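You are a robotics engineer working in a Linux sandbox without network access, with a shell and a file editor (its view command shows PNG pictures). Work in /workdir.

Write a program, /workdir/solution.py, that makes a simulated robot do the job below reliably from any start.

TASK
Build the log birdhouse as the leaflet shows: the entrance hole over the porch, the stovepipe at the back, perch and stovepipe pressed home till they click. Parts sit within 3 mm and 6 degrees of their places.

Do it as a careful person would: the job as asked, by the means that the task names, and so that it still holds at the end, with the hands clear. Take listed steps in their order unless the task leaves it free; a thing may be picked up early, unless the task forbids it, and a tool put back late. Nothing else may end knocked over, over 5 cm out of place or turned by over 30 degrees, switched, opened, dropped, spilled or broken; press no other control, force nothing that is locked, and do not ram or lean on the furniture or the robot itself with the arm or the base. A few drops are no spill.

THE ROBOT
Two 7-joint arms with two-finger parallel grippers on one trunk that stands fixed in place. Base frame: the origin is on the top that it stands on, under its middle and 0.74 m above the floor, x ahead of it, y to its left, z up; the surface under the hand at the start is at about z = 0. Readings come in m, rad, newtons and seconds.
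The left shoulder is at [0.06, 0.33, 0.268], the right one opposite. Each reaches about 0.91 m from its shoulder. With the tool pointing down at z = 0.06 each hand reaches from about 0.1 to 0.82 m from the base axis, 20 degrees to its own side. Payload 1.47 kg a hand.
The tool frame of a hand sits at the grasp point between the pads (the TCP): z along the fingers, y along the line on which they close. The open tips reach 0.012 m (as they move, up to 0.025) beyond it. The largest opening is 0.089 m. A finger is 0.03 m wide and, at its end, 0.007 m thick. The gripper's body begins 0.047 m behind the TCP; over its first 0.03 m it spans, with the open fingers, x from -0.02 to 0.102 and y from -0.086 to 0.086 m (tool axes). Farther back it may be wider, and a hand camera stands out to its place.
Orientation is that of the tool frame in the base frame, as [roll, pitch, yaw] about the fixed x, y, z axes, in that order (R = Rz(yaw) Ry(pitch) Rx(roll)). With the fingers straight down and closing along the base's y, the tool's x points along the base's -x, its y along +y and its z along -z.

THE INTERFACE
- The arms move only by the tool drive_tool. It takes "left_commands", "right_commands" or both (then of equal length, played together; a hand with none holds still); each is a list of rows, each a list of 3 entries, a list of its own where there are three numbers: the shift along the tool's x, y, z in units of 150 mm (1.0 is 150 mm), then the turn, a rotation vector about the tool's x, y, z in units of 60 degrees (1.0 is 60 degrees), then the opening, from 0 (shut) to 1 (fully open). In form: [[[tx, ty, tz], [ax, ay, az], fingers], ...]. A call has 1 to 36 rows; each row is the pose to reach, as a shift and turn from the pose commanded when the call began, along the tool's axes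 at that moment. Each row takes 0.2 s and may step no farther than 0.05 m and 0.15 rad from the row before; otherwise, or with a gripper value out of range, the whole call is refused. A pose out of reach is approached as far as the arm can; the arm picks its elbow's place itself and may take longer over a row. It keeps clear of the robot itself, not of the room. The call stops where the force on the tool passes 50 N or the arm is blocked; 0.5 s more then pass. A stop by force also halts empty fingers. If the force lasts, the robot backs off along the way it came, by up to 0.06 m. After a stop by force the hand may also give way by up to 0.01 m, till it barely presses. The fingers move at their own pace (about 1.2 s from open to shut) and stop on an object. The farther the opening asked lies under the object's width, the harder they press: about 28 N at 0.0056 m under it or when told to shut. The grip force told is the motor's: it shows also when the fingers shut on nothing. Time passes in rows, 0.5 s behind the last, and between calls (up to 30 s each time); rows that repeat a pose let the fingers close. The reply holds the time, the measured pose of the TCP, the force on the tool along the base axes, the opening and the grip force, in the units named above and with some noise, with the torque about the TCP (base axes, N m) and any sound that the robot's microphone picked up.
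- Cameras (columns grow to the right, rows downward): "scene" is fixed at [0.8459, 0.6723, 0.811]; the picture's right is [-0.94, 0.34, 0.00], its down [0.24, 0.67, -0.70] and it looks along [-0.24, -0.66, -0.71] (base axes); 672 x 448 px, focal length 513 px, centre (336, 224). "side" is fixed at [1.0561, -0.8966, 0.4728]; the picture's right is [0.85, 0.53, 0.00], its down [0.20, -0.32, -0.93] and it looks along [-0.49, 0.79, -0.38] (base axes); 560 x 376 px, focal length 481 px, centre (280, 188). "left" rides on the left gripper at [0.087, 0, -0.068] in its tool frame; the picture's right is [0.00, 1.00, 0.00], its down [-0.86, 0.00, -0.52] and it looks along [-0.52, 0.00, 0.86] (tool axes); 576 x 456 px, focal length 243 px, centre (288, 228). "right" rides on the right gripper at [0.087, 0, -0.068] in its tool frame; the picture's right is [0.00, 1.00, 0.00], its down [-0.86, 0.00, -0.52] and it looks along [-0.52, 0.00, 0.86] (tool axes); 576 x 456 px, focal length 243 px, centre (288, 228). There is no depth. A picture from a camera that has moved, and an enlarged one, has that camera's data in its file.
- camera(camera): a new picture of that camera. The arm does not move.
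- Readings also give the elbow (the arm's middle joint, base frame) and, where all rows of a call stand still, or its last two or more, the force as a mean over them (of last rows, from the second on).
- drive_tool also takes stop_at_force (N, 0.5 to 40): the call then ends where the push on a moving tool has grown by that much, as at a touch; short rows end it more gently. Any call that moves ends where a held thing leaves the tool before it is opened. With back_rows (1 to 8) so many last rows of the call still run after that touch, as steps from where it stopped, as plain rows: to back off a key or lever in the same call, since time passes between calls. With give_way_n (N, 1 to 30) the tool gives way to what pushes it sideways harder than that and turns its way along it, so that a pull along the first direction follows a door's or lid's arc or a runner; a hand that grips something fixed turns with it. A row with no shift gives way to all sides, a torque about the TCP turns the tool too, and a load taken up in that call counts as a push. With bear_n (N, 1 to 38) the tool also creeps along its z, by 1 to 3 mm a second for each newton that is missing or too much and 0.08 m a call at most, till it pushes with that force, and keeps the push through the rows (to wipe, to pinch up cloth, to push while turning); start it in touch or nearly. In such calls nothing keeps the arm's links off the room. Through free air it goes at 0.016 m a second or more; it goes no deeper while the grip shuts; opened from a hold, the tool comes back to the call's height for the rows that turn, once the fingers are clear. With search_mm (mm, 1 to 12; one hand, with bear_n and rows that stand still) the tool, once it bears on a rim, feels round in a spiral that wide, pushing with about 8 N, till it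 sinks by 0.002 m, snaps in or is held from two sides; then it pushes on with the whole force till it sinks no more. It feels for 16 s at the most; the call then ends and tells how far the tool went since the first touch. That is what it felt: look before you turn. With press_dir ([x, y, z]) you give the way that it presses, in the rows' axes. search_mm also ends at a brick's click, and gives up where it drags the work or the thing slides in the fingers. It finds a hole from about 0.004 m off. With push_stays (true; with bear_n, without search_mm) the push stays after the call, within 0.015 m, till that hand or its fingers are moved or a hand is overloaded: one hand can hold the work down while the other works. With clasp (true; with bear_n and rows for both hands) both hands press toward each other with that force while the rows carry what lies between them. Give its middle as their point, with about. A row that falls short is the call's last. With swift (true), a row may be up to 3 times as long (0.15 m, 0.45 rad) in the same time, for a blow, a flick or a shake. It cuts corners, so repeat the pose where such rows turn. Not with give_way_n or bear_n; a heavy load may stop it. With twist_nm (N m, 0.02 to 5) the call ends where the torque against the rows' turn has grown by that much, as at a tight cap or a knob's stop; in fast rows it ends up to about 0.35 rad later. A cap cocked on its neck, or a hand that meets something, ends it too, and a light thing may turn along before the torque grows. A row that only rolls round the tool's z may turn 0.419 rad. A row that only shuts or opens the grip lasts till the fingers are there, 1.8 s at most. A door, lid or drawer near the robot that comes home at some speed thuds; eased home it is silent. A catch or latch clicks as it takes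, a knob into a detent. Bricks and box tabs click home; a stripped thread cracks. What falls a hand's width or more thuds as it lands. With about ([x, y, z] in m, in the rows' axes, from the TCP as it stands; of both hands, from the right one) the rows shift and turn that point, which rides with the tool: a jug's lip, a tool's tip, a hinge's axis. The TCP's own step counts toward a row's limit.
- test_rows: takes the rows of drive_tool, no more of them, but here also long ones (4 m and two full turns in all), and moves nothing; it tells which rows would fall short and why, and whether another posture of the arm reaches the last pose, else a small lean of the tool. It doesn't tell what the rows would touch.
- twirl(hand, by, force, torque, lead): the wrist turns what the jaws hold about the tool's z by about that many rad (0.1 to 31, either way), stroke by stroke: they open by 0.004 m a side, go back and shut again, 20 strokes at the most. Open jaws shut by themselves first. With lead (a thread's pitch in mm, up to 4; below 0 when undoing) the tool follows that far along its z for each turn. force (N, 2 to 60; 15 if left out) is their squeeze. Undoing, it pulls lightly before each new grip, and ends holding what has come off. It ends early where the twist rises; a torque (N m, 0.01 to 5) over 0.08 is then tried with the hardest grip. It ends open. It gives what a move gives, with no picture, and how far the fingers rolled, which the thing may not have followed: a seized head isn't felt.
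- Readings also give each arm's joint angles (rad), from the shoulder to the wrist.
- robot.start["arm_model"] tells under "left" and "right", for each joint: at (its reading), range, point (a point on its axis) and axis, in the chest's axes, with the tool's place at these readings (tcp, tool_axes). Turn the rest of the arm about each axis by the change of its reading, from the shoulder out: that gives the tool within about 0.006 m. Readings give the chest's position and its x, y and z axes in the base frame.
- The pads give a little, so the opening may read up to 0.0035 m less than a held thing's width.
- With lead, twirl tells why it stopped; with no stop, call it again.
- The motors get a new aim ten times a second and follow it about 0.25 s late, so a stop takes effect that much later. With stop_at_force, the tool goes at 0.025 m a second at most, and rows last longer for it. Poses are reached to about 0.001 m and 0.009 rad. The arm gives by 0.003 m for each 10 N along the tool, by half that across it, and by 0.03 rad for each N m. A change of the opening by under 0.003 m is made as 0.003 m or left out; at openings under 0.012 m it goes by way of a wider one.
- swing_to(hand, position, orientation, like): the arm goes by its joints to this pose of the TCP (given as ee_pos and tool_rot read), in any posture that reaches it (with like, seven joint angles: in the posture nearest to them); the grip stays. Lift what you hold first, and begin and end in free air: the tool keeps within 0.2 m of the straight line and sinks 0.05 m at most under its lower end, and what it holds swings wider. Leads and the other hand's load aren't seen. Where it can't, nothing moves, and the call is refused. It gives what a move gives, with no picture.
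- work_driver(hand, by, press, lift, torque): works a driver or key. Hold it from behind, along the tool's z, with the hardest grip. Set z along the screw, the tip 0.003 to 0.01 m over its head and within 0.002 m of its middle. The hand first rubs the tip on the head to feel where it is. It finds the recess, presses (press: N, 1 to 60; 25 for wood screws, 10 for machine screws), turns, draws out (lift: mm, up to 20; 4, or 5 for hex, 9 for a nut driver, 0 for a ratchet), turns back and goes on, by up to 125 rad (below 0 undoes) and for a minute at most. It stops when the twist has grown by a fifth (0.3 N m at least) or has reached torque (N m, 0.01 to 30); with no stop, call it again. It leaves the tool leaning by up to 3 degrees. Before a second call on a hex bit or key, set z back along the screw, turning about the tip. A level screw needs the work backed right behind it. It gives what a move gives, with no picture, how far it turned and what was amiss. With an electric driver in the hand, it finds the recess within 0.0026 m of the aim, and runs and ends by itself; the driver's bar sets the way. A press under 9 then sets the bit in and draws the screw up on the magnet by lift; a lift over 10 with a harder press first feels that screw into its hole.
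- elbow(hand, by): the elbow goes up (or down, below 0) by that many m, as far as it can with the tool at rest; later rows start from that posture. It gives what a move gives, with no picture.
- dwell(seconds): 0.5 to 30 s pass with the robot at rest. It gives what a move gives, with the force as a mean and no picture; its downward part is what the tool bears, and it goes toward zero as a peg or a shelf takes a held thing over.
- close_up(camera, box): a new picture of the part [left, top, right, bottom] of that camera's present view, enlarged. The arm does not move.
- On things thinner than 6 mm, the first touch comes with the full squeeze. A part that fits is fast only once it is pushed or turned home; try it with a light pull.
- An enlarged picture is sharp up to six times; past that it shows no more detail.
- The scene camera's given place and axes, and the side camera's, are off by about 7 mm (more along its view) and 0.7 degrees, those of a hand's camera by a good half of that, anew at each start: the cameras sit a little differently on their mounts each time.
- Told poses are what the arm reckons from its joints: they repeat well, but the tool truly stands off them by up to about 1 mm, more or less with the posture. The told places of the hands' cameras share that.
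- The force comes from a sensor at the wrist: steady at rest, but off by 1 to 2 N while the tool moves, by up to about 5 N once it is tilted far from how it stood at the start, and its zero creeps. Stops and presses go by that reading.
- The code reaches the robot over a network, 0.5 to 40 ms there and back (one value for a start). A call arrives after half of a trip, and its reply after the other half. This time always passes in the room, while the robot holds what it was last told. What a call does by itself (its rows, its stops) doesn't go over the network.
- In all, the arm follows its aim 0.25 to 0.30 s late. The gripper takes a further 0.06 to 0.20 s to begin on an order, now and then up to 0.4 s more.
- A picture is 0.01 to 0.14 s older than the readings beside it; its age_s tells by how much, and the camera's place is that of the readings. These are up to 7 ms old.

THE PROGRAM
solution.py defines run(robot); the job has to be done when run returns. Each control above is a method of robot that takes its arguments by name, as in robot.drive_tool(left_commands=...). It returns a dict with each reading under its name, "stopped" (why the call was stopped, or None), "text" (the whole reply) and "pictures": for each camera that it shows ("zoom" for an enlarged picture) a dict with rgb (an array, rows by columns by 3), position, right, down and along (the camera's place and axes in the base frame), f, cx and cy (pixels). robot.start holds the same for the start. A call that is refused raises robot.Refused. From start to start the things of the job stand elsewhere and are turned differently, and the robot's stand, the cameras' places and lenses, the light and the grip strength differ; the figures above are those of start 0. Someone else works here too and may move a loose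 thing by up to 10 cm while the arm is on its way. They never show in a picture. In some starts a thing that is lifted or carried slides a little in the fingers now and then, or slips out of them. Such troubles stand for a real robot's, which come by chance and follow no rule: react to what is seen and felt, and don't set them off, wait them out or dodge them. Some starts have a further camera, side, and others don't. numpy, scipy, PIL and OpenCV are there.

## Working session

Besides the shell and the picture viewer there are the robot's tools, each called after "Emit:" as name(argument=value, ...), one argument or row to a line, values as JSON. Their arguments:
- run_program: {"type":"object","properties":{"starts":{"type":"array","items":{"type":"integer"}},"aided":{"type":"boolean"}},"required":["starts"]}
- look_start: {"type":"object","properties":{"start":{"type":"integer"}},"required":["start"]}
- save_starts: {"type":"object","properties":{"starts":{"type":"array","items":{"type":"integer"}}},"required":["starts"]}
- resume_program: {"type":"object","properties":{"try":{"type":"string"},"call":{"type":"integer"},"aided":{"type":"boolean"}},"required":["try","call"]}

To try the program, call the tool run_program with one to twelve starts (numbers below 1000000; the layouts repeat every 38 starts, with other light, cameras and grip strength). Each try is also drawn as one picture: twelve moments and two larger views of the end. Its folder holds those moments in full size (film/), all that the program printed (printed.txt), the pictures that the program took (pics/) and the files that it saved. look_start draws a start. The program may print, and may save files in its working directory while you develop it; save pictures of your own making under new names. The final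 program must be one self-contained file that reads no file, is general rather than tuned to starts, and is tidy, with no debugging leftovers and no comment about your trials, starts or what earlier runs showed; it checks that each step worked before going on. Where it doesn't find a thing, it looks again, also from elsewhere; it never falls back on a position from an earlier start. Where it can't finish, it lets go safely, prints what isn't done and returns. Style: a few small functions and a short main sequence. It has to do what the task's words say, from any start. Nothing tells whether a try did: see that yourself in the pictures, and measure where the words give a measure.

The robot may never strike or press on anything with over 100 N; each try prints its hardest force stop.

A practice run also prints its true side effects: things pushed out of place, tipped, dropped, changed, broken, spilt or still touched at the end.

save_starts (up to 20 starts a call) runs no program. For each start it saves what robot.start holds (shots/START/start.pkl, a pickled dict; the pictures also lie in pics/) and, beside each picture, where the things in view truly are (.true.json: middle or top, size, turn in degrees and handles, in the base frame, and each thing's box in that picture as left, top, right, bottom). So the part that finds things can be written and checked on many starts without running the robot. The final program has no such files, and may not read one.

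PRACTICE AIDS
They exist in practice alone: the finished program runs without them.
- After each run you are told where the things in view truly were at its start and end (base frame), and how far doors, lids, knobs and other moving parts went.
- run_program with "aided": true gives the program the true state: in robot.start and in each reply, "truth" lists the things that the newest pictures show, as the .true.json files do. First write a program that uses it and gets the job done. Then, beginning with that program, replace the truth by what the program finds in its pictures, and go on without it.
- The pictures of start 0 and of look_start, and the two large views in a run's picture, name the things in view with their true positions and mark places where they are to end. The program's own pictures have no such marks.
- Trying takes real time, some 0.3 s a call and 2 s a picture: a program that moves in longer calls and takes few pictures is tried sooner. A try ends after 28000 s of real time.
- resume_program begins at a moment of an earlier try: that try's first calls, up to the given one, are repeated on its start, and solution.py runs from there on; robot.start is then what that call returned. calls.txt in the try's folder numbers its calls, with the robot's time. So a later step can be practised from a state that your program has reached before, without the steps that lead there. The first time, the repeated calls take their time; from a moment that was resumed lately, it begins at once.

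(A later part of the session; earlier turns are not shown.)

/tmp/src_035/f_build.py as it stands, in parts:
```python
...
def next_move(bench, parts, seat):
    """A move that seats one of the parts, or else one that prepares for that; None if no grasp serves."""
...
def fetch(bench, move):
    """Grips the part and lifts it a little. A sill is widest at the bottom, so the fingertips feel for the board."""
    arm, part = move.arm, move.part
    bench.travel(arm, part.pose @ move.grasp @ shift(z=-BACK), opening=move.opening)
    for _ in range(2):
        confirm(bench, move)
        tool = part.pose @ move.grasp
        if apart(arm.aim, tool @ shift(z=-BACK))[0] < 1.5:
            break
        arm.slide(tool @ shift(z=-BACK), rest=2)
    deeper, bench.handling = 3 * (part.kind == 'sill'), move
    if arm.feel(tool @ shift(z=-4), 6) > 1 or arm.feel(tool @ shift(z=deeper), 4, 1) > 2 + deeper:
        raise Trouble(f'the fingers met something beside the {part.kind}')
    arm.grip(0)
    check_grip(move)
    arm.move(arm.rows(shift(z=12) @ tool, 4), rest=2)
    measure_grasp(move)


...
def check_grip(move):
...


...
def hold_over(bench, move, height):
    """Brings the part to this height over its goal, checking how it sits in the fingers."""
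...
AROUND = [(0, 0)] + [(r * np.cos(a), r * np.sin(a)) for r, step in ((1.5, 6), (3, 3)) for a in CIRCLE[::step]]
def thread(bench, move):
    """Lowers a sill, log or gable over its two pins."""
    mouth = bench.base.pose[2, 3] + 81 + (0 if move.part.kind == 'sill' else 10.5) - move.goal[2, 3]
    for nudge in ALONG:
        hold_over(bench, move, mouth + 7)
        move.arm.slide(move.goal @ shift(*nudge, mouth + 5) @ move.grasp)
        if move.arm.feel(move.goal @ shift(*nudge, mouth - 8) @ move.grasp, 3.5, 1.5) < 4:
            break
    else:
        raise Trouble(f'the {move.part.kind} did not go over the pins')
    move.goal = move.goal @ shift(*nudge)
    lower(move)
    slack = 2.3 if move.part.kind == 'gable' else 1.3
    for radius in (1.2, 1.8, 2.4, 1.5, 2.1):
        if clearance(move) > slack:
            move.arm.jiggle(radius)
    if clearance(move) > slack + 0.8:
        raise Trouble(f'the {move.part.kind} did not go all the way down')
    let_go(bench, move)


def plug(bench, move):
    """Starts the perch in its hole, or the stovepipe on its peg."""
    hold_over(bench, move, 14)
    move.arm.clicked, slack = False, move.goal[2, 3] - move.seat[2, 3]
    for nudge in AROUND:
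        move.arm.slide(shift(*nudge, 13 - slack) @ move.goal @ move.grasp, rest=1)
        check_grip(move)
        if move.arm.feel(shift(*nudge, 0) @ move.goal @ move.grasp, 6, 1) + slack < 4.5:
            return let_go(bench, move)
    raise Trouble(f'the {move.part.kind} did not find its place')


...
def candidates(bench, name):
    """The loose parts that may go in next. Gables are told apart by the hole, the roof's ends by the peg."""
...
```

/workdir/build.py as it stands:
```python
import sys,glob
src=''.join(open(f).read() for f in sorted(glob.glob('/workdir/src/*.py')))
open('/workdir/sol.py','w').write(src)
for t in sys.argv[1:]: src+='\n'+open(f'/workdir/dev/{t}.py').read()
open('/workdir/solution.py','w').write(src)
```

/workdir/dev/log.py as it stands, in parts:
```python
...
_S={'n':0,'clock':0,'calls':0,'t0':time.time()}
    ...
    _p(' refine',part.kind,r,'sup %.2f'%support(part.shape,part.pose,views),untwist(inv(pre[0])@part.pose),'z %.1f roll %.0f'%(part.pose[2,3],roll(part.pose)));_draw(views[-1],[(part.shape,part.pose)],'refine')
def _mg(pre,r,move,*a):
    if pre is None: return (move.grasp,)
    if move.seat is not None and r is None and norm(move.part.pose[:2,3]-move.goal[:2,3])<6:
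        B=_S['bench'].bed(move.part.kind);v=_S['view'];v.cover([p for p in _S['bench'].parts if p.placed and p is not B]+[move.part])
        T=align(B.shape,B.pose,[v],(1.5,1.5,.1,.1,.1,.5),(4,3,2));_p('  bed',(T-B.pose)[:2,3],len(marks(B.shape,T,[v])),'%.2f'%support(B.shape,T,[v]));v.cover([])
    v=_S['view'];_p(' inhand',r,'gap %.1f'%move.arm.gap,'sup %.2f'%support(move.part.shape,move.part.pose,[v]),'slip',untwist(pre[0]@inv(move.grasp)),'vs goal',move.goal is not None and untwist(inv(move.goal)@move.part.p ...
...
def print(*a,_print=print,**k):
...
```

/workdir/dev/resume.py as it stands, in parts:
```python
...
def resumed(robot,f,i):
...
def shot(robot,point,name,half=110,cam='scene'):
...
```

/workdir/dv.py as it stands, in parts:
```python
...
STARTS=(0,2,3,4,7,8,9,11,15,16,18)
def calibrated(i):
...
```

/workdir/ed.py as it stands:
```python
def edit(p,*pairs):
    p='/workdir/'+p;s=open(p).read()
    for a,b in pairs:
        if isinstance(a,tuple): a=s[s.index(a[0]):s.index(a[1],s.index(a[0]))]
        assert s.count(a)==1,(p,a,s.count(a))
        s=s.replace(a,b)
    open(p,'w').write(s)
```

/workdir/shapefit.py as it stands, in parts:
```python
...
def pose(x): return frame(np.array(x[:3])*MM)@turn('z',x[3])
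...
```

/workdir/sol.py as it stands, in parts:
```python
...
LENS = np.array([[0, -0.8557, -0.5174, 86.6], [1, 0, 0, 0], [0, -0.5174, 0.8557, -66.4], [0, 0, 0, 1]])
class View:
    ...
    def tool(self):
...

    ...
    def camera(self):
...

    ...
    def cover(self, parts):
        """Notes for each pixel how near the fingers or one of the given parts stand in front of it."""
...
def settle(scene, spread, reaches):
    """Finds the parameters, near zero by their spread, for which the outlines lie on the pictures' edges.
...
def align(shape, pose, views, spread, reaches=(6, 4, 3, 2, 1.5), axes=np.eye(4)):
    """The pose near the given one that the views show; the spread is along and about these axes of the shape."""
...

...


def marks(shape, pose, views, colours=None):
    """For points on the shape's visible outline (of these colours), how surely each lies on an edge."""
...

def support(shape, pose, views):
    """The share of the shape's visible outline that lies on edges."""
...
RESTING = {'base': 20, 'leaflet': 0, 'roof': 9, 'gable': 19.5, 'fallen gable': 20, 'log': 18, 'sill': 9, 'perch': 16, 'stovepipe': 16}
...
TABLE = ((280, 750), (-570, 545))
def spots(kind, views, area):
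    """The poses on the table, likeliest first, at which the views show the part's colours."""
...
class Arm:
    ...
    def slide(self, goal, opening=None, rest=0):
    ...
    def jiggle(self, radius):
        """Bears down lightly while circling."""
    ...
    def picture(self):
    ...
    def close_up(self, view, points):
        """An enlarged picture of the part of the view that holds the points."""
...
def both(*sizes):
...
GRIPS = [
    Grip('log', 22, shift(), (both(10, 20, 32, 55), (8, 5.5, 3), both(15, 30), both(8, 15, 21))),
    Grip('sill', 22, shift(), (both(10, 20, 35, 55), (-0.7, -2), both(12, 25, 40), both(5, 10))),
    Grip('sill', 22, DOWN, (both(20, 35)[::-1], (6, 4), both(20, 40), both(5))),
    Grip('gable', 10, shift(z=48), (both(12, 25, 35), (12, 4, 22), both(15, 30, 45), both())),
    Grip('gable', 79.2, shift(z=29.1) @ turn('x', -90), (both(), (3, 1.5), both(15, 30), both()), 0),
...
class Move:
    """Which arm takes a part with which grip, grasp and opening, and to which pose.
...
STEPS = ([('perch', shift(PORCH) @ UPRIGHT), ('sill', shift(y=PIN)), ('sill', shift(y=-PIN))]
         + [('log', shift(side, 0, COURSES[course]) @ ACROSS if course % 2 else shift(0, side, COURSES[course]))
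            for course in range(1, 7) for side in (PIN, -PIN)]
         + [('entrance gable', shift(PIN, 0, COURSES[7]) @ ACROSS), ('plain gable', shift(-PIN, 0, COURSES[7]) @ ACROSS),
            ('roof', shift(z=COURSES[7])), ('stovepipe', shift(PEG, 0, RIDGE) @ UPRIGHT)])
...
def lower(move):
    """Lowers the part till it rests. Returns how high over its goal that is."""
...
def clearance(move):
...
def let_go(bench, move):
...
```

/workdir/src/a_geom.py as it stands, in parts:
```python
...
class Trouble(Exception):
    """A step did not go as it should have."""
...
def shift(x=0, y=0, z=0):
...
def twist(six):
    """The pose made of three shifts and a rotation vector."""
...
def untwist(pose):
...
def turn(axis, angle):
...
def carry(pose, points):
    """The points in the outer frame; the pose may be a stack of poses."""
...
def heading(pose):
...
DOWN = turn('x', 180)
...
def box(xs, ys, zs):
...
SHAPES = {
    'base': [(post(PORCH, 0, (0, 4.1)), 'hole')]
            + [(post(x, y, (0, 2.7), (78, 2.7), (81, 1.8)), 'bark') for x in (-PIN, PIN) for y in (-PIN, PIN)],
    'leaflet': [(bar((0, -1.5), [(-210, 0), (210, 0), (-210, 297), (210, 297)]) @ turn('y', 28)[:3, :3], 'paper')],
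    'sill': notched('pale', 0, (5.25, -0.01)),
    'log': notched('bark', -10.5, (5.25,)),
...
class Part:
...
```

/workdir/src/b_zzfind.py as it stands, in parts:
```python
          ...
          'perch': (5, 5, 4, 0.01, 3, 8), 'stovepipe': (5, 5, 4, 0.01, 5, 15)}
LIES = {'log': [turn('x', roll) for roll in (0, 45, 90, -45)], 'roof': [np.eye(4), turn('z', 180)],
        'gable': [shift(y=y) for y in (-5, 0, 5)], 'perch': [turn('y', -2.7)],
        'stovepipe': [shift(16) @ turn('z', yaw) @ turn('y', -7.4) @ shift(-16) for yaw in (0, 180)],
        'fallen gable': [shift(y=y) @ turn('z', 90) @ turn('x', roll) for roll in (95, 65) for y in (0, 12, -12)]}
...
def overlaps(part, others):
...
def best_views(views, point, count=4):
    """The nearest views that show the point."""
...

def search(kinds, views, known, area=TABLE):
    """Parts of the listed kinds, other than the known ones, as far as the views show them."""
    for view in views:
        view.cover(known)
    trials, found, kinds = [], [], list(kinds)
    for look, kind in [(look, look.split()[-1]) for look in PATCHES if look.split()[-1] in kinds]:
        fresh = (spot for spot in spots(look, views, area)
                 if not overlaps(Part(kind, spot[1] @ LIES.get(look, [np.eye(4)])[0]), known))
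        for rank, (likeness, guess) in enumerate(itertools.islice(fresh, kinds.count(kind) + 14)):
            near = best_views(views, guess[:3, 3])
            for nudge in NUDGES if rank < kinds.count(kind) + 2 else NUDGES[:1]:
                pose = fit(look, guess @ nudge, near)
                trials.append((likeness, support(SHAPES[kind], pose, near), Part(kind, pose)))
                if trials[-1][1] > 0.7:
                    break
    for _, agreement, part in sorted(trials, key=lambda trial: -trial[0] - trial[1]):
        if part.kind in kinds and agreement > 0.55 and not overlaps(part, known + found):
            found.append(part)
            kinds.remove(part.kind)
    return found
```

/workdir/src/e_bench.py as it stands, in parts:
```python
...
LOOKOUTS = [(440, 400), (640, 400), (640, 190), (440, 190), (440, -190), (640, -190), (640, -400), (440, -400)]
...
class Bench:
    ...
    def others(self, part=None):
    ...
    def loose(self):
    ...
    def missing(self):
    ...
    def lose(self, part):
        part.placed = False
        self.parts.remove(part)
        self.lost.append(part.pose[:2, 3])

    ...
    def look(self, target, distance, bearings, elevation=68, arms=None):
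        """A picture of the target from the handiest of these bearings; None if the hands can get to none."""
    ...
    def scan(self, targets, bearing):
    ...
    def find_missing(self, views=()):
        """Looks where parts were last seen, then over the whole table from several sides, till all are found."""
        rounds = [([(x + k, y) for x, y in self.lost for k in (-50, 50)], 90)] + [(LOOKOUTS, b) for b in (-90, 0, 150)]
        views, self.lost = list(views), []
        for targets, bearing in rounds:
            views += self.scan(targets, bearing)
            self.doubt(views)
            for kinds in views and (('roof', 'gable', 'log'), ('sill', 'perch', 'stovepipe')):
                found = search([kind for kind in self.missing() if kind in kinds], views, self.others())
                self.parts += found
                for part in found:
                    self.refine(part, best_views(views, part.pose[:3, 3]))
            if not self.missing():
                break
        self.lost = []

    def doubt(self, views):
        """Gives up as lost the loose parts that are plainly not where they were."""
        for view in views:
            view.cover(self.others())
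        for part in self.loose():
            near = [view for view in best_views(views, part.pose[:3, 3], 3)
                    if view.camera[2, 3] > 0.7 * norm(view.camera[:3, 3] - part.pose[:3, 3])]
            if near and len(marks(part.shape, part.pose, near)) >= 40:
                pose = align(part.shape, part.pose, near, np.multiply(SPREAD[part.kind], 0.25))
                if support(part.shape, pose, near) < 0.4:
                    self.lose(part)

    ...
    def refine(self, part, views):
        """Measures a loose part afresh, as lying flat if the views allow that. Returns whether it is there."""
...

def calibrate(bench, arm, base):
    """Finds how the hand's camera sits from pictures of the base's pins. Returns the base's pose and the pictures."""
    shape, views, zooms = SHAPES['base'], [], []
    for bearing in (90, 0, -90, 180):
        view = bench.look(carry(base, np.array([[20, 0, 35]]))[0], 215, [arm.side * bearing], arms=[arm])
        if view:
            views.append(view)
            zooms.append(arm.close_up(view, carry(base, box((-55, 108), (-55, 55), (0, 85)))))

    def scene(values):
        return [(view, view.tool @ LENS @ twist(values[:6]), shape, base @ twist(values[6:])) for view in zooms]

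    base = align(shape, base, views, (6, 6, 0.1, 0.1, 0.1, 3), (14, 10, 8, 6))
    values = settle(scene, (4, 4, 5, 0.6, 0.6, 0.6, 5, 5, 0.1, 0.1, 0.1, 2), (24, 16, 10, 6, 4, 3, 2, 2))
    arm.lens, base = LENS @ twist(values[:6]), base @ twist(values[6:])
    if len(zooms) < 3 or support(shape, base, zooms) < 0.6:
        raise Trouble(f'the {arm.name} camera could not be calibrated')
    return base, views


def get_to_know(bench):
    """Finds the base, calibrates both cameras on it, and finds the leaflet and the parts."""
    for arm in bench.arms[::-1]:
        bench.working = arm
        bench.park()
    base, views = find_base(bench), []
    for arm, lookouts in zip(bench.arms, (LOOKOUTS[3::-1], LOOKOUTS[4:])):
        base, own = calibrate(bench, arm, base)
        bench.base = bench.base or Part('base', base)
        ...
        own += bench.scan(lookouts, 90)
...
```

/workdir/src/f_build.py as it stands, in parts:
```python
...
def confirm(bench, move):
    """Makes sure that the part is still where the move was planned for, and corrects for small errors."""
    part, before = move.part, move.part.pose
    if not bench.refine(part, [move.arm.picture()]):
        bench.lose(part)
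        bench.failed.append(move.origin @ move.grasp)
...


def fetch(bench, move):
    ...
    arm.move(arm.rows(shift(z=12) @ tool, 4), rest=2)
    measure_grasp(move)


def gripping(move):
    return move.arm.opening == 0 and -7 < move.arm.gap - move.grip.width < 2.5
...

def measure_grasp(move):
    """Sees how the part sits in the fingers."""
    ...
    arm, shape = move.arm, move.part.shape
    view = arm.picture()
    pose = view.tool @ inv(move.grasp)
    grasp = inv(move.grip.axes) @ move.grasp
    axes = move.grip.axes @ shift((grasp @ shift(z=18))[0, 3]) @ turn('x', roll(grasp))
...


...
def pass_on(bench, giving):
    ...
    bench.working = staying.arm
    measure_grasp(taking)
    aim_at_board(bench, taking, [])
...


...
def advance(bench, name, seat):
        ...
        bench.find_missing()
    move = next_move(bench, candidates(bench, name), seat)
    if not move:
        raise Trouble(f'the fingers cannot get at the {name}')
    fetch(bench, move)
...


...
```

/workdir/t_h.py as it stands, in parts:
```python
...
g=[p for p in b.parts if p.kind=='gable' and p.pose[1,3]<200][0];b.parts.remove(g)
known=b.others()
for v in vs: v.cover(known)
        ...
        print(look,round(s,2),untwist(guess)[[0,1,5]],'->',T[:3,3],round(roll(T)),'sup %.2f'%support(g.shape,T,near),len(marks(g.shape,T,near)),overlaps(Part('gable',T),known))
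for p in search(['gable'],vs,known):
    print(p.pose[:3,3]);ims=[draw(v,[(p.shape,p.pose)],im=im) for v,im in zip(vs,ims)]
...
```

View /workdir/v/b5.png

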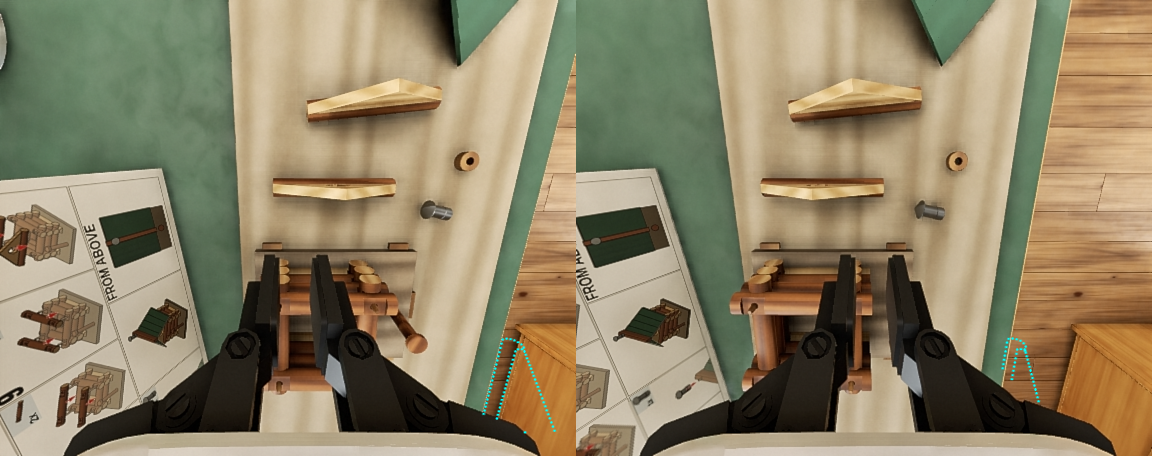

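```bash
cd /workdir; python3 - <<'E'
from ed import edit
edit('src/b_zzfind.py',
("LIES = {'log':","LIES = {'base': [shift(z=z) for z in (0, 7, -7, 14, -14)],\n        'log':"),
("""def search(kinds, views, known, area=TABLE):
    \"\"\"Parts of the listed kinds, other than the known ones, as far as the views show them.\"\"\"
""","""def overlooks(view, point):
    return view.camera[2, 3] - point[2] > 0.68 * norm(view.camera[:3, 3] - point)


def search(kinds, views, known, area=TABLE, hints=()):
    \"\"\"Parts of the listed kinds, other than the known ones, as far as the views show them; hints are tried too.\"\"\"
"""),
("""        fresh = (spot for spot in spots(look, views, area)
                 if not overlaps(Part(kind, spot[1] @ LIES.get(look, [np.eye(4)])[0]), known))
""","""        hinted = [(0.7, shift(*part.pose[:2, 3], RESTING[look]) @ turn('z', heading(part.pose)))
                  for part in hints if part.kind == look]
        fresh = ((likeness, guess) for likeness, guess in hinted + spots(look, views, area)
                 if any(overlooks(view, guess[:3, 3]) for view in best_views(views, guess[:3, 3]))
                 and not overlaps(Part(kind, guess @ LIES.get(look, [np.eye(4)])[0]), known))
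"""),
("rank < kinds.count(kind) + 2","rank < kinds.count(kind) + len(hinted) + 2"))
edit('src/e_bench.py',
("self.lost.append(part.pose[:2, 3])","self.lost.append(part)"),
(("        rounds = [([(x + k, y)","    def doubt"),"""        places = [part.pose[:2, 3] + side * np.array([40, 70]) for part in self.lost for side in (-1, 1)]
        views = list(views)
        for targets, bearing in [(places, 90)] + [(LOOKOUTS, bearing) for bearing in (-90, 0, 150)]:
            views += self.scan(targets, bearing)
            self.doubt(views)
            for kinds in views and (('roof', 'gable', 'log'), ('sill', 'perch', 'stovepipe')):
                found = search([kind for kind in self.missing() if kind in kinds], views, self.others(), hints=self.lost)
                self.parts += found
                for part in found:
                    self.refine(part, best_views(views, part.pose[:3, 3]))
            if not self.missing():
                break
        self.lost = []

"""),
("""            near = [view for view in best_views(views, part.pose[:3, 3], 3)
                    if view.camera[2, 3] > 0.7 * norm(view.camera[:3, 3] - part.pose[:3, 3])]
""","""            near = [view for view in best_views(views, part.pose[:3, 3], 3) if overlooks(view, part.pose[:3, 3])]
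"""),
(("def calibrate(bench, arm, base):","def get_to_know"),'''def mount(views, lens, base, reaches):
    """The camera's pose on the hand and the base's pose, near the given ones, that agree with the views."""
    def scene(values):
        return [(view, view.tool @ lens @ twist(values[:6]), SHAPES['base'], base @ twist(values[6:])) for view in views]

    values = settle(scene, (4, 4, 5, 0.6, 0.6, 0.6, 5, 5, 0.1, 0.1, 0.1, 2), reaches)
    return lens @ twist(values[:6]), base @ twist(values[6:])


def calibrate(bench, arm, base):
    """Finds how the hand's camera sits from pictures of the base's pins. Returns the base's pose and the pictures."""
    shape, views, zooms, trials = SHAPES['base'], [], [], []
    for bearing in (90, 0, -90, 180):
        view = bench.look(carry(base, np.array([[20, 0, 35]]))[0], 215, [arm.side * bearing], arms=[arm])
        if view:
            views.append(view)
            zooms.append(arm.close_up(view, carry(base, box((-62, 112), (-62, 62), (0, 90)))))
    for guess in [shift(z=z) for z in both(6, 12)] + [shift(x, y) for x in (-6, 6) for y in (-6, 6)]:
        arm.lens, pose = mount(views, LENS @ guess, base, (12, 10, 8, 6, 4, 3, 2))
        trials.append((support(shape, pose, views), arm.lens, pose))
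    _, arm.lens, base = max(trials, key=lambda trial: trial[0])
    arm.lens, base = mount(zooms, arm.lens, base, (10, 6, 4, 3, 2, 2))
    if len(zooms) < 3 or support(shape, base, zooms) < 0.6:
        raise Trouble(f'the {arm.name} camera could not be calibrated')
    return base, views


'''))
edit('src/f_build.py',
("""    part, before = move.part, move.part.pose
    if not bench.refine(part, [move.arm.picture()]):
""","""    part, before, view = move.part, move.part.pose, move.arm.picture()
    view.cover(bench.others(part))
    if len(marks(part.shape, part.pose, [view])) >= 30 and not bench.refine(part, [view]):
"""),
("    measure_grasp(move)\n\n\ndef gripping","    measure_grasp(bench, move)\n\n\ndef gripping"),
("def measure_grasp(move):","def measure_grasp(bench, move):"),
("    view = arm.picture()\n    pose = view.tool","    view = arm.picture()\n    view.cover([part for part in bench.loose() if part is not move.part])\n    pose = view.tool"),
("        measure_grasp(move)\n        if np.isinf","        measure_grasp(bench, move)\n        if np.isinf"),
("    measure_grasp(taking)","    measure_grasp(bench, taking)"),
("""    move = next_move(bench, candidates(bench, name), seat)
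    if not move:
""","""    parts = candidates(bench, name)
    move = next_move(bench, parts, seat)
    if not move:
        bench.lose(parts[0])
"""))
edit('dev/log.py',("def _mg(pre,r,move,*a):","def _mg(pre,r,bench,move,*a):"))
E
python3 build.py log; python3 t_b.py runs/035_start5 | grep -v np.float
sed -i "s/search(\['gable'\],vs,known)/search(['gable'],vs,known,hints=H)/; s/^known=b.others()/known=b.others();H=[Part('gable',shift(480.4,160,22.6))]/" t_h.py; python3 t_h.py | tail -1
cat > t_c.py <<'E'
from dv import *
rng=np.random.default_rng(0);shape=SHAPES['base']
for i in STARTS[:8]:
    base,arms,V=calibrated(i)
    for n,a in arms.items():
        good=a.lens.copy();out=[];t=time.time()
        for rep in range(3):
            e=rng.normal(size=6)*(5,5,8,.5,.5,.5);L=good@twist(e);B=shift(*rng.normal(size=2)*6)@base
            tr=[]
            for guess in [shift(z=z) for z in both(6, 12)] + [shift(x, y) for x in (-6, 6) for y in (-6, 6)]:
                a.lens,pose=mount(V[n,'calib'],L@guess,B,(12,10,8,6,4,3,2));tr.append((support(shape,pose,V[n,'calib']),a.lens,pose))
            s,a.lens,B=max(tr,key=lambda t:t[0])
            a.lens,B=mount(V[n,'calibz'],a.lens,B,(10,6,4,3,2,2))
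            print(i,n,len(V[n,'calib']),e[:3].round(),'ok %d/9'%sum(t[0]>s-.05 for t in tr),'%.2f %.2f'%(s,support(shape,B,V[n,'calibz'])),untwist(inv(good)@a.lens),(B-base)[:2,3],'%.1fs'%((time.time()-t)/(rep+1)))
        a.lens=good
E
python3 t_c.py
```

```text
   found [464.64  58.02  37.54   0.36  -0.02  -0.07] 0.9924812377238077
   from truth [466.24  51.58  20.3    0.08  -0.08  -0.09] 0.3408056268154985
   found [463.88  42.51  35.83  -0.13   0.02  -0.02] 0.9722627600835215
   from truth [465.33  48.22  20.9   -0.09   0.     0.73] 0.4975897718583588
   found [472.05  49.78  36.32  -0.04  -0.32  -0.09] 0.9918060894927074
   from truth [472.03  49.62  21.87  -0.12  -0.18  -0.2 ] 0.7279367009613001
   from truth [461.72  48.86  20.7   -0.01   0.15   0.07] 0.35859400924566565
[480.15 159.68  18.04]
0 left 4 [ 1. -1.  5.] ok 9/9 0.98 0.95 [ 0.61 -0.04  0.02 -0.01 -0.24  0.37] [-0.01  0.18] 0.7s
0 left 4 [-4. -6. -5.] ok 8/9 0.98 0.95 [ 0.7  -0.08  0.01 -0.02 -0.26  0.4 ] [-0.01  0.19] 0.8s
0 left 4 [-3. -2.  3.] ok 9/9 0.98 0.94 [ 0.82 -0.02  0.02 -0.01 -0.32  0.53] [-0.01  0.24] 0.8s
0 right 4 [ 5.  0. -6.] ok 9/9 0.99 0.96 [ 0.4  -0.13 -0.01 -0.03 -0.15  0.25] [0.01 0.13] 0.7s
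0 right 4 [-1.  3.  2.] ok 9/9 0.99 0.96 [-0.13 -0.1   0.01 -0.02  0.04 -0.04] [-0.    0.01] 0.8s
0 right 4 [-6.  8. 11.] ok 4/9 0.99 0.96 [-0.26 -0.05  0.02 -0.01  0.09 -0.12] [-0.   -0.03] 0.8s
2 left 4 [9. 7. 3.] ok 6/9 0.92 0.80 [ 0.7  -0.02  0.    0.   -0.27  0.44] [0.01 0.18] 0.8s
2 left 4 [ 2.  3. -9.] ok 8/9 0.91 0.80 [-0.36  0.02  0.02  0.    0.14 -0.24] [ 0.01 -0.1 ] 0.7s
2 left 4 [ 2. -1. 13.] ok 7/9 0.92 0.80 [-1.18  0.09  0.05  0.01  0.45 -0.77] [ 0.01 -0.31] 0.7s
2 right 4 [ 5. -3. 15.] ok 4/9 0.91 0.86 [ 1.14 -0.13  0.09 -0.05 -0.39  0.58] [0.01 0.24] 0.7s
2 right 4 [ 1. -3. -3.] ok 9/9 0.92 0.86 [ 1.25 -0.07  0.1  -0.03 -0.43  0.63] [0.01 0.27] 0.7s
2 right 4 [-4.  8. -2.] ok 9/9 0.91 0.85 [ 0.01  0.02  0.04  0.01  0.01 -0.09] [ 0.   -0.03] 0.7s
3 left 4 [  1.  -3. -11.] ok 9/9 0.99 0.95 [ 0.29 -0.12 -0.02 -0.03 -0.12  0.23] [-0.01  0.09] 0.7s
3 left 4 [ 4. -6. -6.] ok 9/9 0.99 0.95 [ 1.13 -0.09 -0.01 -0.02 -0.41  0.67] [0.01 0.28] 0.7s
3 left 4 [-0.  1.  6.] ok 9/9 0.99 0.95 [-0.13 -0.09 -0.   -0.02  0.04 -0.01] [-0.02 -0.01] 0.7s
3 right 4 [4. 4. 1.] ok 9/9 0.99 0.92 [-0.12 -0.02  0.01 -0.01  0.06 -0.16] [-0.   -0.05] 0.9s
3 right 4 [-3. -5. -8.] ok 9/9 0.99 0.92 [ 0.52 -0.04 -0.01 -0.01 -0.19  0.3 ] [-0.01  0.13] 1.0s
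3 right 4 [  7.   6. -19.] ok 5/9 0.98 0.92 [ 0.22  0.07 -0.01  0.02 -0.08  0.09] [-0.    0.05] 1.0s
4 left 4 [  2.  -2. -15.] ok 8/9 0.99 0.91 [ 0.92  0.31  0.03  0.09 -0.34  0.54] [0.   0.19] 0.9s
4 left 4 [-4. -3. -0.] ok 8/9 0.99 0.91 [-0.35  0.24  0.06  0.07  0.14 -0.25] [-0.01 -0.14] 0.9s
4 left 4 [ 3. -1. -4.] ok 9/9 1.00 0.91 [-0.49  0.31  0.06  0.08  0.19 -0.34] [-0.01 -0.17] 0.9s
4 right 4 [8. 5. 9.] ok 8/9 0.99 0.92 [ 0.19  0.03  0.08  0.02 -0.08  0.2 ] [-0.01  0.03] 0.9s
4 right 4 [ -7.   5. -15.] ok 6/9 0.98 0.92 [-0.83  0.06  0.09  0.02  0.29 -0.42] [ 0.01 -0.22] 0.9s
4 right 4 [-2.  3. -4.] ok 9/9 0.99 0.92 [-0.54  0.08  0.1   0.03  0.18 -0.24] [-0.   -0.15] 0.9s
7 left 4 [ 5. -0. -2.] ok 9/9 0.95 0.89 [ 0.06 -0.05 -0.   -0.01 -0.03  0.07] [-0.01  0.02] 0.8s
7 left 4 [ -3.  -3. -13.] ok 9/9 0.96 0.89 [-1.06 -0.05 -0.02 -0.03  0.38 -0.52] [-0.01 -0.22] 0.9s
7 left 4 [-2.  7.  1.] ok 9/9 0.94 0.89 [ 0.67  0.04  0.    0.02 -0.26  0.44] [-0.    0.17] 0.9s
7 right 4 [-0. -3. -7.] ok 8/9 0.95 0.85 [-1.09  0.15 -0.08  0.04  0.41 -0.74] [-0.02 -0.31] 0.8s
7 right 4 [-3.  7.  8.] ok 7/9 0.96 0.85 [-0.06  0.05 -0.05  0.01  0.04 -0.17] [-0.02 -0.06] 0.9s
7 right 4 [  6.   8. -10.] ok 1/9 0.94 0.86 [ 0.28  0.05 -0.08  0.   -0.08  0.01] [-0.02  0.02] 0.9s
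8 left 4 [ 6. -2.  7.] ok 1/9 0.90 0.85 [-0.44 -0.02  0.01 -0.    0.15 -0.18] [ 0.   -0.08] 0.8s
8 left 4 [-2. -6.  2.] ok 9/9 0.90 0.84 [-0.95 -0.    0.01  0.    0.33 -0.5 ] [ 0.01 -0.21] 0.8s
8 left 4 [-3.  1. -7.] ok 9/9 0.89 0.85 [-0.5   0.1   0.01  0.03  0.17 -0.23] [-0.   -0.09] 0.9s
8 right 4 [-0.  4. -5.] ok 7/9 0.87 0.85 [-0.1   0.06 -0.05  0.01  0.04 -0.11] [ 0.   -0.04] 0.9s
8 right 4 [-4. -7. -8.] ok 8/9 0.87 0.85 [-0.72  0.1  -0.04  0.01  0.26 -0.43] [-0.   -0.17] 1.0s
8 right 4 [ 2. -2. -2.] ok 9/9 0.87 0.85 [ 1.2  -0.02 -0.04 -0.   -0.43  0.62] [-0.01  0.26] 1.0s
9 left 4 [-3.  4. -9.] ok 8/9 0.99 0.97 [-0.02 -0.03 -0.03 -0.01 -0.    0.05] [-0.    0.03] 0.9s
9 left 4 [ -1.   2. -10.] ok 3/9 0.44 0.41 [-0.73  1.74 -9.28  0.3   0.16  0.02] [ 0.89 -3.82] 0.8s
9 left 4 [ 1. -0. -1.] ok 9/9 0.99 0.97 [ 0.16 -0.01 -0.02 -0.   -0.07  0.14] [-0.    0.06] 0.8s
9 right 4 [ 6. -6.  8.] ok 8/9 0.99 0.97 [ 0.74 -0.04 -0.01 -0.02 -0.26  0.39] [0.   0.19] 0.9s
9 right 4 [ 2. -3. -9.] ok 9/9 0.99 0.97 [-0.3  -0.05 -0.04 -0.02  0.11 -0.16] [-0.01 -0.05] 0.9s
9 right 4 [ 0. -1.  2.] ok 9/9 0.99 0.97 [-0.58 -0.07 -0.04 -0.02  0.2  -0.31] [-0.01 -0.11] 0.9s
11 left 4 [ 2. -5. 10.] ok 8/9 0.91 0.90 [ 0.83 -0.05 -0.04 -0.01 -0.31  0.46] [-0.01  0.18] 0.8s
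11 left 4 [-1. -7. -2.] ok 7/9 0.91 0.91 [-0.24 -0.   -0.05 -0.01  0.08 -0.08] [-0.   -0.06] 0.9s
11 left 4 [-2. -4. 12.] ok 5/9 0.92 0.90 [ 0.45  0.04 -0.04  0.01 -0.17  0.27] [-0.01  0.09] 0.9s
11 right 4 [-7. 10.  8.] ok 7/9 0.96 0.91 [-0.61  0.13  0.03  0.04  0.22 -0.31] [-0.01 -0.15] 0.9s
11 right 4 [-4.  4.  3.] ok 9/9 0.96 0.91 [ 0.46  0.02  0.02  0.01 -0.18  0.37] [-0.01  0.11] 0.9s
11 right 4 [5. 4. 2.] ok 9/9 0.95 0.90 [-0.49  0.11  0.03  0.03  0.18 -0.28] [-0.01 -0.13] 0.8s
```

```bash
cd /workdir; python3 - <<'E'
from ed import edit
edit('src/b_zzfind.py',("for z in (0, 7, -7, 14, -14)]","for z in range(-21, 22, 7)]"))
edit('src/e_bench.py',
(("    for guess in [shift(z=z) for z in both(6, 12)]","    _, arm.lens, base = max"),"""    base = align(shape, base, views, (6, 6, 0.1, 0.1, 0.1, 3), (14, 10, 8, 6))
    for (x, y), z in itertools.product([(0, 0), (6, 0), (-6, 0), (0, 6), (0, -6)], both(8, 16)):
        arm.lens, pose = mount(views, LENS @ shift(x, y, z), base, (12, 8, 6, 4, 3, 2))
        trials.append((support(shape, pose, views) - abs(x + y) / 100, arm.lens, pose))
"""))
E
python3 build.py log
cat > t_c.py <<'E'
from dv import *
rng=np.random.default_rng(1);shape=SHAPES['base']
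for i in STARTS:
    base,arms,V=calibrated(i)
    for n,a in arms.items():
        good=a.lens.copy();out=[];t=time.time();views=V[n,'calib']
        for rep in range(4):
            e=rng.normal(size=6)*(4.5,4.5,11,.4,.4,.4);L=good@twist(e);a.lens=L
            B=views[0].camera@inv(views[0].tool@good)@base;B=shift(*B[:2,3],20)@turn('z',heading(B))
            B=align(shape,B,views,(6,6,.1,.1,.1,3),(14,10,8,6))
            tr=[]
            for (x, y), z in itertools.product([(0, 0), (6, 0), (-6, 0), (0, 6), (0, -6)], both(8, 16)):
                a.lens,pose=mount(views,L@shift(x,y,z),B,(12,8,6,4,3,2));tr.append((support(shape,pose,views)-abs(x+y)/100,a.lens,pose))
            s,a.lens,B=max(tr,key=lambda t:t[0])
            a.lens,B=mount(V[n,'calibz'],a.lens,B,(10,6,4,3,2,2))
            k=sum(t[0]>s-.1 for t in tr);sz=support(shape,B,V[n,'calibz'])
            if k<8 or sz<.78: print(i,n,e[:3].round(),'ok %d/25'%k,'%.2f %.2f'%(s,sz),untwist(inv(good)@a.lens),(B-base)[:2,3],'%.1fs'%((time.time()-t)/(rep+1)))
        a.lens=good
E
python3 t_c.py; cat t_f.py
```

```text
0 right [-12.  -9.  -2.] ok 3/25 0.93 0.96 [-0.4  -0.13  0.01 -0.03  0.14 -0.18] [-0.   -0.07] 1.9s
0 right [10. -5. -4.] ok 7/25 0.93 0.96 [ 0.26 -0.02 -0.   -0.   -0.1   0.17] [0.   0.08] 1.9s
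3 right [  7.  -7. -27.] ok 13/25 0.33 0.29 [  6.73 -13.96  -8.68   0.02   0.56  -0.75] [ -8.42 -17.05] 1.9s
8 right [ -3.   1. -27.] ok 4/25 0.86 0.85 [-0.31  0.31 -0.05  0.07  0.12 -0.22] [ 0.   -0.08] 1.8s
15 right [  5.  -5. -25.] ok 5/25 0.50 0.42 [ 2.59 -3.53 -2.25 -0.   -0.15  0.11] [-2.12 -4.2 ] 1.9s
16 left [ 8.  1. -2.] ok 5/25 0.98 0.93 [-0.52 -0.04  0.   -0.01  0.2  -0.42] [ 0.01 -0.15] 1.7s
18 right [-7.  7. 25.] ok 5/25 0.33 0.30 [-8.   12.72  7.89 -0.13 -0.08  0.32] [ 8.07 15.55] 1.9s
from dv import *
def offline(i):
    base,arms,V=calibrated(i)
    views=[v for k,vs in V.items() if k[1]!='calibz' for v in vs]
    class Rb: start=pickle.load(open(f'/workdir/shots/{i}/start.pkl','rb'));Refused=KeyError
    b=Bench(Rb);b.arms=list(arms.values());b.base=Part('base',base)
    leaflet=Part('leaflet',fit('leaflet',spots('leaflet',views,((220,380),(-150,150)))[0][1],views))
    b.floor,b.fixed=ground(b.base),[b.base,leaflet];b.scan=lambda *a:[]
    return b,views
if __name__=='__main__':
  for i in [int(a) for a in sys.argv[1:]] or STARTS:
    t=time.time();b,views=offline(i);b.find_missing(views)
    pickle.dump(dict(base=b.base.pose,fixed=[(p.kind,p.pose) for p in b.fixed],parts=[(p.kind,p.pose,p.placed) for p in b.parts],working=None,
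            arms={x.name:(x.lens,x.offset,x.board_colour,x.aim,x.opening,x.gap) for x in b.arms},views=[]),open(f'v/state{i}.pkl','wb'))
    print(i,'%.0fs'%(time.time()-t),b.missing(),[(p.kind[:2],*(p.pose[:3,3]-b.base.pose[:3,3]*(1,1,0)).round().astype(int).tolist(),round(np.degrees(np.arctan2(p.pose[1,0],p.pose[0,0])))) for p in b.parts if p.kind in PLUGS],[round(roll(p.pose)) for p in b.parts if p.kind in('log','sill')],flush=True)
```

```bash
cd /workdir; sed -i 's/(0, 6), (0, -6)\], both(8, 16))/(0, 6), (0, -6)], both(8, 16, 24))/' src/e_bench.py; python3 build.py log; cat dev/resume.py; cat dev/x6.py; cat cl.py; (python3 t_f.py > v/t_f.out 2>&1 &) ; sed -n 535,552p runs/035_start7/calls.txt
```

```text
import pickle
np.set_printoptions(precision=1,suppress=True,linewidth=170)
def resumed(robot,f,i):
    s=pickle.load(open('/workdir/'+f,'rb'));now=robot.start
    class Rb:
        start=pickle.load(open(f'/workdir/shots/{i%38}/start.pkl','rb'));Refused=robot.Refused
    b=Bench(Rb);b.fixed=[Part(k,p) for k,p in s['fixed']];b.base=b.fixed[0];b.floor=ground(b.base)
    for k,p,pl in s['parts']:
        q=Part(k,p);q.placed=pl;b.parts.append(q)
    for a in b.arms:
        a.robot=robot
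        a.leaflet_top=carry(b.fixed[1].pose,b.fixed[1].shape[0][0][2:4]);a.lens,a.offset,a.board_colour=s['arms'][a.name][:3]
        a.read(now);a.aim=a.tool;a.opening=a.gap
    b.working=next((a for a in b.arms if a.name==s['working']),None)
    return b
def shot(robot,point,name,half=110,cam='scene'):
    p=robot.camera(camera=cam)['pictures'][cam] if cam not in shot.c else shot.c[cam];shot.c[cam]=p
    d=np.array(point)/1000-p['position'];z=d@p['along'];u,v=p['cx']+p['f']*(d@p['right'])/z,p['cy']+p['f']*(d@p['down'])/z;h=half/1000/z*p['f']
    q=robot.close_up(camera=cam,box=[int(u-h*1.5),int(v-h),int(u+h*1.5),int(v+h)])['pictures']['zoom']
    cv2.imwrite(name+'.jpg',np.ascontiguousarray(q['rgb'][...,::-1]))
shot.c={}
def run(robot):
    b=resumed(robot,'runs/031_start15/state0029.pkl',15);_S['bench']=b;_S['views']=[]
    b.lose(b.parts[-1]);name='plain gable'
    for k in range(7):
        try:
            back_out(b)
            if b.lost or b.missing(): b.find_missing()
            ps=candidates(b,name);print(name,[p.pose[2,:3] for p in ps]);_install(None,None,b,'x')
            if ps[0].overturned: advance(b,name,b.base.pose@STEPS[-3][1])
            else: break
        except Trouble as e: print(name,e)
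    _install(None,None,b,'y');withdraw(b)
import re,sys
for R in sys.argv[1:]:
    out=[];step=None;last=None;j=0
    for l in open(R+'/log.txt'):
        if 'STEP' in l or 'END' in l:
            if step and last is not None and step not in('perch','stovepipe'): out.append('%s%.1f%s'%(step[0],last-2.5,'j'*j)+seat)
            step=l.split()[-1];last=None;j=0;seat=''
        m=re.search(r'feel \(4, 1\) short \S+ \[\s*\S+\s+\S+\s+(\S+?)\s*\]',l)
        if m: last=float(m[1])
        if ' press (' in l: j+=1
        m=re.search(r' seat \[\s*\S+\s+\S+\s+(\S+)',l)
        if m: seat='(%s)'%m[1]
    print(R[5:],' '.join(out))
535 768.1 s camera
536 770.3 s drive_tool
537 771.9 s drive_tool
538 773.0 s drive_tool
539 774.6 s drive_tool
540 774.6 s camera
541 776.0 s drive_tool
542 778.3 s swing_to
543 779.3 s drive_tool
544 779.3 s camera
545 780.8 s drive_tool
546 780.8 s camera
547 782.2 s drive_tool
548 782.9 s drive_tool
549 785.3 s drive_tool
550 786.0 s drive_tool
551 787.9 s drive_tool
552 790.7 s drive_tool
```

```bash
cd /workdir; cat > dev/x7.py <<'E'
def tr(robot,tag):
    r=robot.camera(camera='scene');t=r['truth'];t=t['things'] if isinstance(t,dict) else t
    print(tag,[(x['name'][:4],*(np.array(x['centre'])*1000).round(1).tolist(),x.get('yaw'),x.get('tilt')) for x in t if x['centre'][2]>.07])
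def run(robot):
    b=resumed(robot,'runs/035_start7/state0515.pkl',7);a=b.arms[0];b.working=a;a.opening=0
    g=[p for p in b.parts if p.kind=='gable' and p.pose[1,3]<200][0]
    goal=b.base.pose@STEPS[-4][1]
    if heading(g.pose)*0==0 and abs(heading(a.tool)-heading(goal@DOWN))>90: pass
    m=Move(0,a,g,GRIPS[3],inv(shift(z=7)@goal)@a.tool,20,goal);m.seat=goal
    print(m.grasp[:3,3],a.tool[:3,3]);tr(robot,'start')
    print(lower(m),a.force);tr(robot,'low');shot(robot,(500,0,100),'a',70)
    for r in (1.2,1.8,2.4):
        a.jiggle(r);print(r,clearance(m),a.force,a.reply['left_ft_torque']);tr(robot,'jig')
    shot(robot,(500,0,100),'b',70)
    let_go(b,m);tr(robot,'free');shot(robot,(500,0,100),'c',70)
E
python3 build.py resume x7
```

```text
(no output)
```

Emit:
resume_program(
  try="035_start7",
  call=550,
  aided=true,
)

```text
start 7: the program ran to its end; ended at 800 s after 17 calls; force stops 0; side effects: none; picture: runs/036_start7/film.png
truly, at the start (base frame, m): split sill log middle [0.676, 0.101, 0.014], turned -96.0 degrees; split sill log middle [0.634, 0.0, 0.014], turned 90.0 degrees; notched log middle [0.697, -0.159, 0.02], turned 75.0 degrees; notched log middle [0.67, -0.37, 0.02], turned 90.0 degrees; notched log middle [0.616, -0.2, 0.02], turned 90.0 degrees; notched log middle [0.616, -0.37, 0.02], turned 90.0 degrees; notched log middle [0.562, -0.2, 0.02], turned 90.0 degrees; notched log middle [0.562, -0.37, 0.02], turned 90.0 degrees; notched log middle [0.508, -0.2, 0.02], turned 90.0 degrees; notched log middle [0.508, -0.37, 0.02], turned 90.0 degrees; notched log middle [0.454, -0.2, 0.02], turned 90.0 degrees; notched log middle [0.454, -0.37, 0.02], turned 90.0 degrees; notched log middle [0.375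, -0.174, 0.02], turned 69.0 degrees; notched log middle [0.4, -0.37, 0.02], turned 90.0 degrees; entrance gable middle [0.465, 0.135, 0.049], turned -180.0 degrees; plain gable middle [0.517, 0.249, 0.049], turned 6.0 degrees
truly, at the end (base frame, m): split sill log middle [0.465, 0.048, 0.026], turned 0.0 degrees; split sill log middle [0.465, -0.047, 0.026], turned -180.0 degrees; notched log middle [0.418, 0.0, 0.054], turned 90.0 degrees; notched log middle [0.466, -0.048, 0.087], turned 180.0 degrees; notched log middle [0.514, 0.001, 0.054], turned 90.0 degrees; notched log middle [0.466, 0.048, 0.087], turned 179.0 degrees; notched log middle [0.465, -0.048, 0.043], turned -1.0 degrees; notched log middle [0.514, 0.0, 0.076], turned -90.0 degrees; notched log middle [0.513, 0.0, 0.032], turned -90.0 degrees; notched log middle [0.466, -0.047, 0.065], turned 180.0 degrees; notched log middle [0.465, 0.048, 0.043], turned 0.0 degrees; notched log middle [0.465, 0.049, 0.065], turned 180.0 degrees; notched log middle [0.417, 0.001, 0.032], turned 90.0 degrees; notched log middle [0.417, 0.0, 0.076], turned -91.0 degrees; entrance gable middle [0.514, 0.0, 0.127], turned 90.0 degrees; plain gable middle [0.517, 0.249, 0.049], turned 6.0 degrees
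[-1.   1.  60.4] [512.6  -0.8 164.2]
start [('notc', 466.0, -47.0, 87.0, 180.0, 0), ('notc', 466.0, 48.0, 87.0, 180.0, 0), ('notc', 513.0, 1.0, 76.0, -90.0, 0), ('notc', 417.0, 1.0, 76.0, -91.0, 0), ('entr', 513.0, 0.0, 129.0, 90.0, 0)]
5.0 [-0.1 -0.5  1. ]
low [('notc', 466.0, -47.0, 87.0, 180.0, 0), ('notc', 466.0, 48.0, 87.0, 180.0, 0), ('notc', 514.0, 1.0, 76.0, -90.0, 0), ('notc', 417.0, 1.0, 76.0, -91.0, 0), ('entr', 513.0, 0.0, 127.0, 90.0, 0)]
1.2 4.69999999999996 [0.6 0.1 4.3] [-0.08, 0.06, 0.02]
jig [('notc', 466.0, -48.0, 87.0, 180.0, 0), ('notc', 466.0, 48.0, 87.0, 180.0, 0), ('notc', 514.0, 1.0, 76.0, -90.0, 0), ('notc', 417.0, 0.0, 76.0, -91.0, 0), ('entr', 514.0, 0.0, 127.0, 90.0, 0)]
1.8 4.69999999999996 [-0.7  1.2  6.6] [-0.09, 0.04, -0.01]
jig [('notc', 466.0, -48.0, 87.0, 180.0, 0), ('notc', 466.0, 48.0, 87.0, 180.0, 0), ('notc', 514.0, 0.0, 76.0, -90.0, 0), ('notc', 417.0, 0.0, 76.0, -91.0, 0), ('entr', 514.0, -1.0, 127.0, 90.0, 0)]
2.4 4.5 [-0.8  1.1  6.2] [-0.1, 0.06, -0.03]
jig [('notc', 466.0, -48.0, 87.0, 180.0, 0), ('notc', 466.0, 48.0, 87.0, 179.0, 0), ('notc', 514.0, 0.0, 76.0, -90.0, 0), ('notc', 417.0, 0.0, 76.0, -91.0, 0), ('entr', 514.0, -1.0, 127.0, 90.0, 0)]
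free [('notc', 466.0, -48.0, 87.0, 180.0, 0), ('notc', 466.0, 48.0, 87.0, 179.0, 0), ('notc', 514.0, 0.0, 76.0, -90.0, 0), ('notc', 417.0, 0.0, 76.0, -91.0, 0), ('entr', 514.0, 0.0, 127.0, 90.0, 0)]
```

```bash
cd /workdir; cat v/t_f.out | cut -c1-200; python3 - <<'E'
from ed import edit
edit('src/f_build.py',
("""    for radius in (1.2, 1.8, 2.4, 1.5, 2.1):
        if clearance(move) > slack:
            move.arm.jiggle(radius)
    if clearance(move) > slack + 0.8:
        raise Trouble(f'the {move.part.kind} did not go all the way down')
    let_go(bench, move)
""","""    for _ in range(2):
        for radius in (1.2, 1.8, 2.4, 1.5, 2.1):
            if clearance(move) > slack:
                move.arm.jiggle(radius)
        if clearance(move) < slack + 0.8:
            return let_go(bench, move)
        measure_grasp(bench, move)
    raise Trouble(f'the {move.part.kind} did not go all the way down')
"""),
("""    hold_over(bench, move, 14)
    move.arm.clicked, slack = False, move.goal[2, 3] - move.seat[2, 3]
    for nudge in AROUND:
        move.arm.slide(shift(*nudge, 13 - slack) @ move.goal @ move.grasp, rest=1)
        check_grip(move)
""","""    move.arm.clicked, slack = False, move.goal[2, 3] - move.seat[2, 3]
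    for nudge in AROUND:
        hold_over(bench, move, 14)
        move.arm.slide(shift(*nudge, 13 - slack) @ move.goal @ move.grasp, rest=1)
"""))
E
cat > dev/x7.py <<'E'
def run(robot):
    b=resumed(robot,'runs/035_start7/state0515.pkl',7);a=b.arms[0];b.working=a;a.opening=0;_S['bench']=b;_S['views']=[]
    g=[p for p in b.parts if p.kind=='gable' and p.pose[1,3]<200][0]
    goal=b.base.pose@STEPS[-4][1]
    G=inv(shift(z=7)@goal)@a.tool;G[:3,3]=(0,0,60.8)
    m=Move(0,a,g,GRIPS[3],G,20,goal);m.seat=goal
    print(lower(m),a.force)
    a.jiggle(1.2);print(clearance(m))
    measure_grasp(b,m);print(clearance(m),m.grasp[:3,3])
    a.jiggle(1.8);measure_grasp(b,m);print(clearance(m),m.grasp[:3,3])
E
python3 build.py log resume x7
```

```text
0 57s [] [('pe', 28, 247, 16, -108), ('st', 196, 180, 15, 102)] [0, 0, 0, 0, 0, 0, 0, 0, 0, 0, 0, -3, 12, 0]
2 53s [] [('pe', 136, 125, 16, 7), ('st', 131, 189, 15, -130)] [0, 0, 0, 0, 0, 0, 0, 0, 0, 0, 0, 12, 0, 0]
3 57s [] [('pe', 108, 175, 16, 42), ('st', 194, 353, 15, 167)] [0, 0, 0, 0, 0, 0, 0, 0, 0, -2, 0, 36, 0, 0]
4 58s [] [('pe', 143, 192, 16, 119), ('st', 115, 394, 15, -16)] [0, 0, 0, 0, 0, 0, 0, 0, 0, 0, 0, 0, 0, 9]
7 59s [] [('pe', 169, 144, 16, 118), ('st', 157, 127, 15, 167)] [0, 0, 0, 0, 0, 0, 0, -1, 0, 0, 0, 0, 0, 0]
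8 59s [] [('pe', 149, 128, 16, -48), ('st', 121, 127, 15, -65)] [0, 0, 0, 0, 0, 0, 0, 0, 0, 0, 0, 0, 0, 0]
9 52s [] [('pe', 83, 341, 16, -15), ('st', 159, 404, 15, -61)] [0, 0, 0, 0, 0, 0, 0, 0, 0, 0, 0, 0, 8, 0]
11 59s [] [('pe', 151, 168, 16, -151), ('st', 165, 151, 15, 35)] [0, 0, 0, 0, 0, 0, 0, 0, 0, 0, 0, 0, 0, 0]
15 57s [] [('pe', 150, 177, 16, -171), ('st', 197, 250, 15, -138)] [0, 0, 0, 0, 0, 0, 0, 0, 0, 0, 0, 0, 0, 0]
16 56s [] [('pe', 133, 302, 16, 109), ('st', 169, 112, 15, 51)] [0, 0, 0, 0, 0, 0, -3, 0, 0, 4, 0, 0, 0, 0]
18 54s [] [('pe', 177, 94, 16, 112), ('st', 107, 196, 15, 44)] [0, 0, 0, 0, 0, 0, 0, 0, 0, 0, 1, -89, 0, 0]
```

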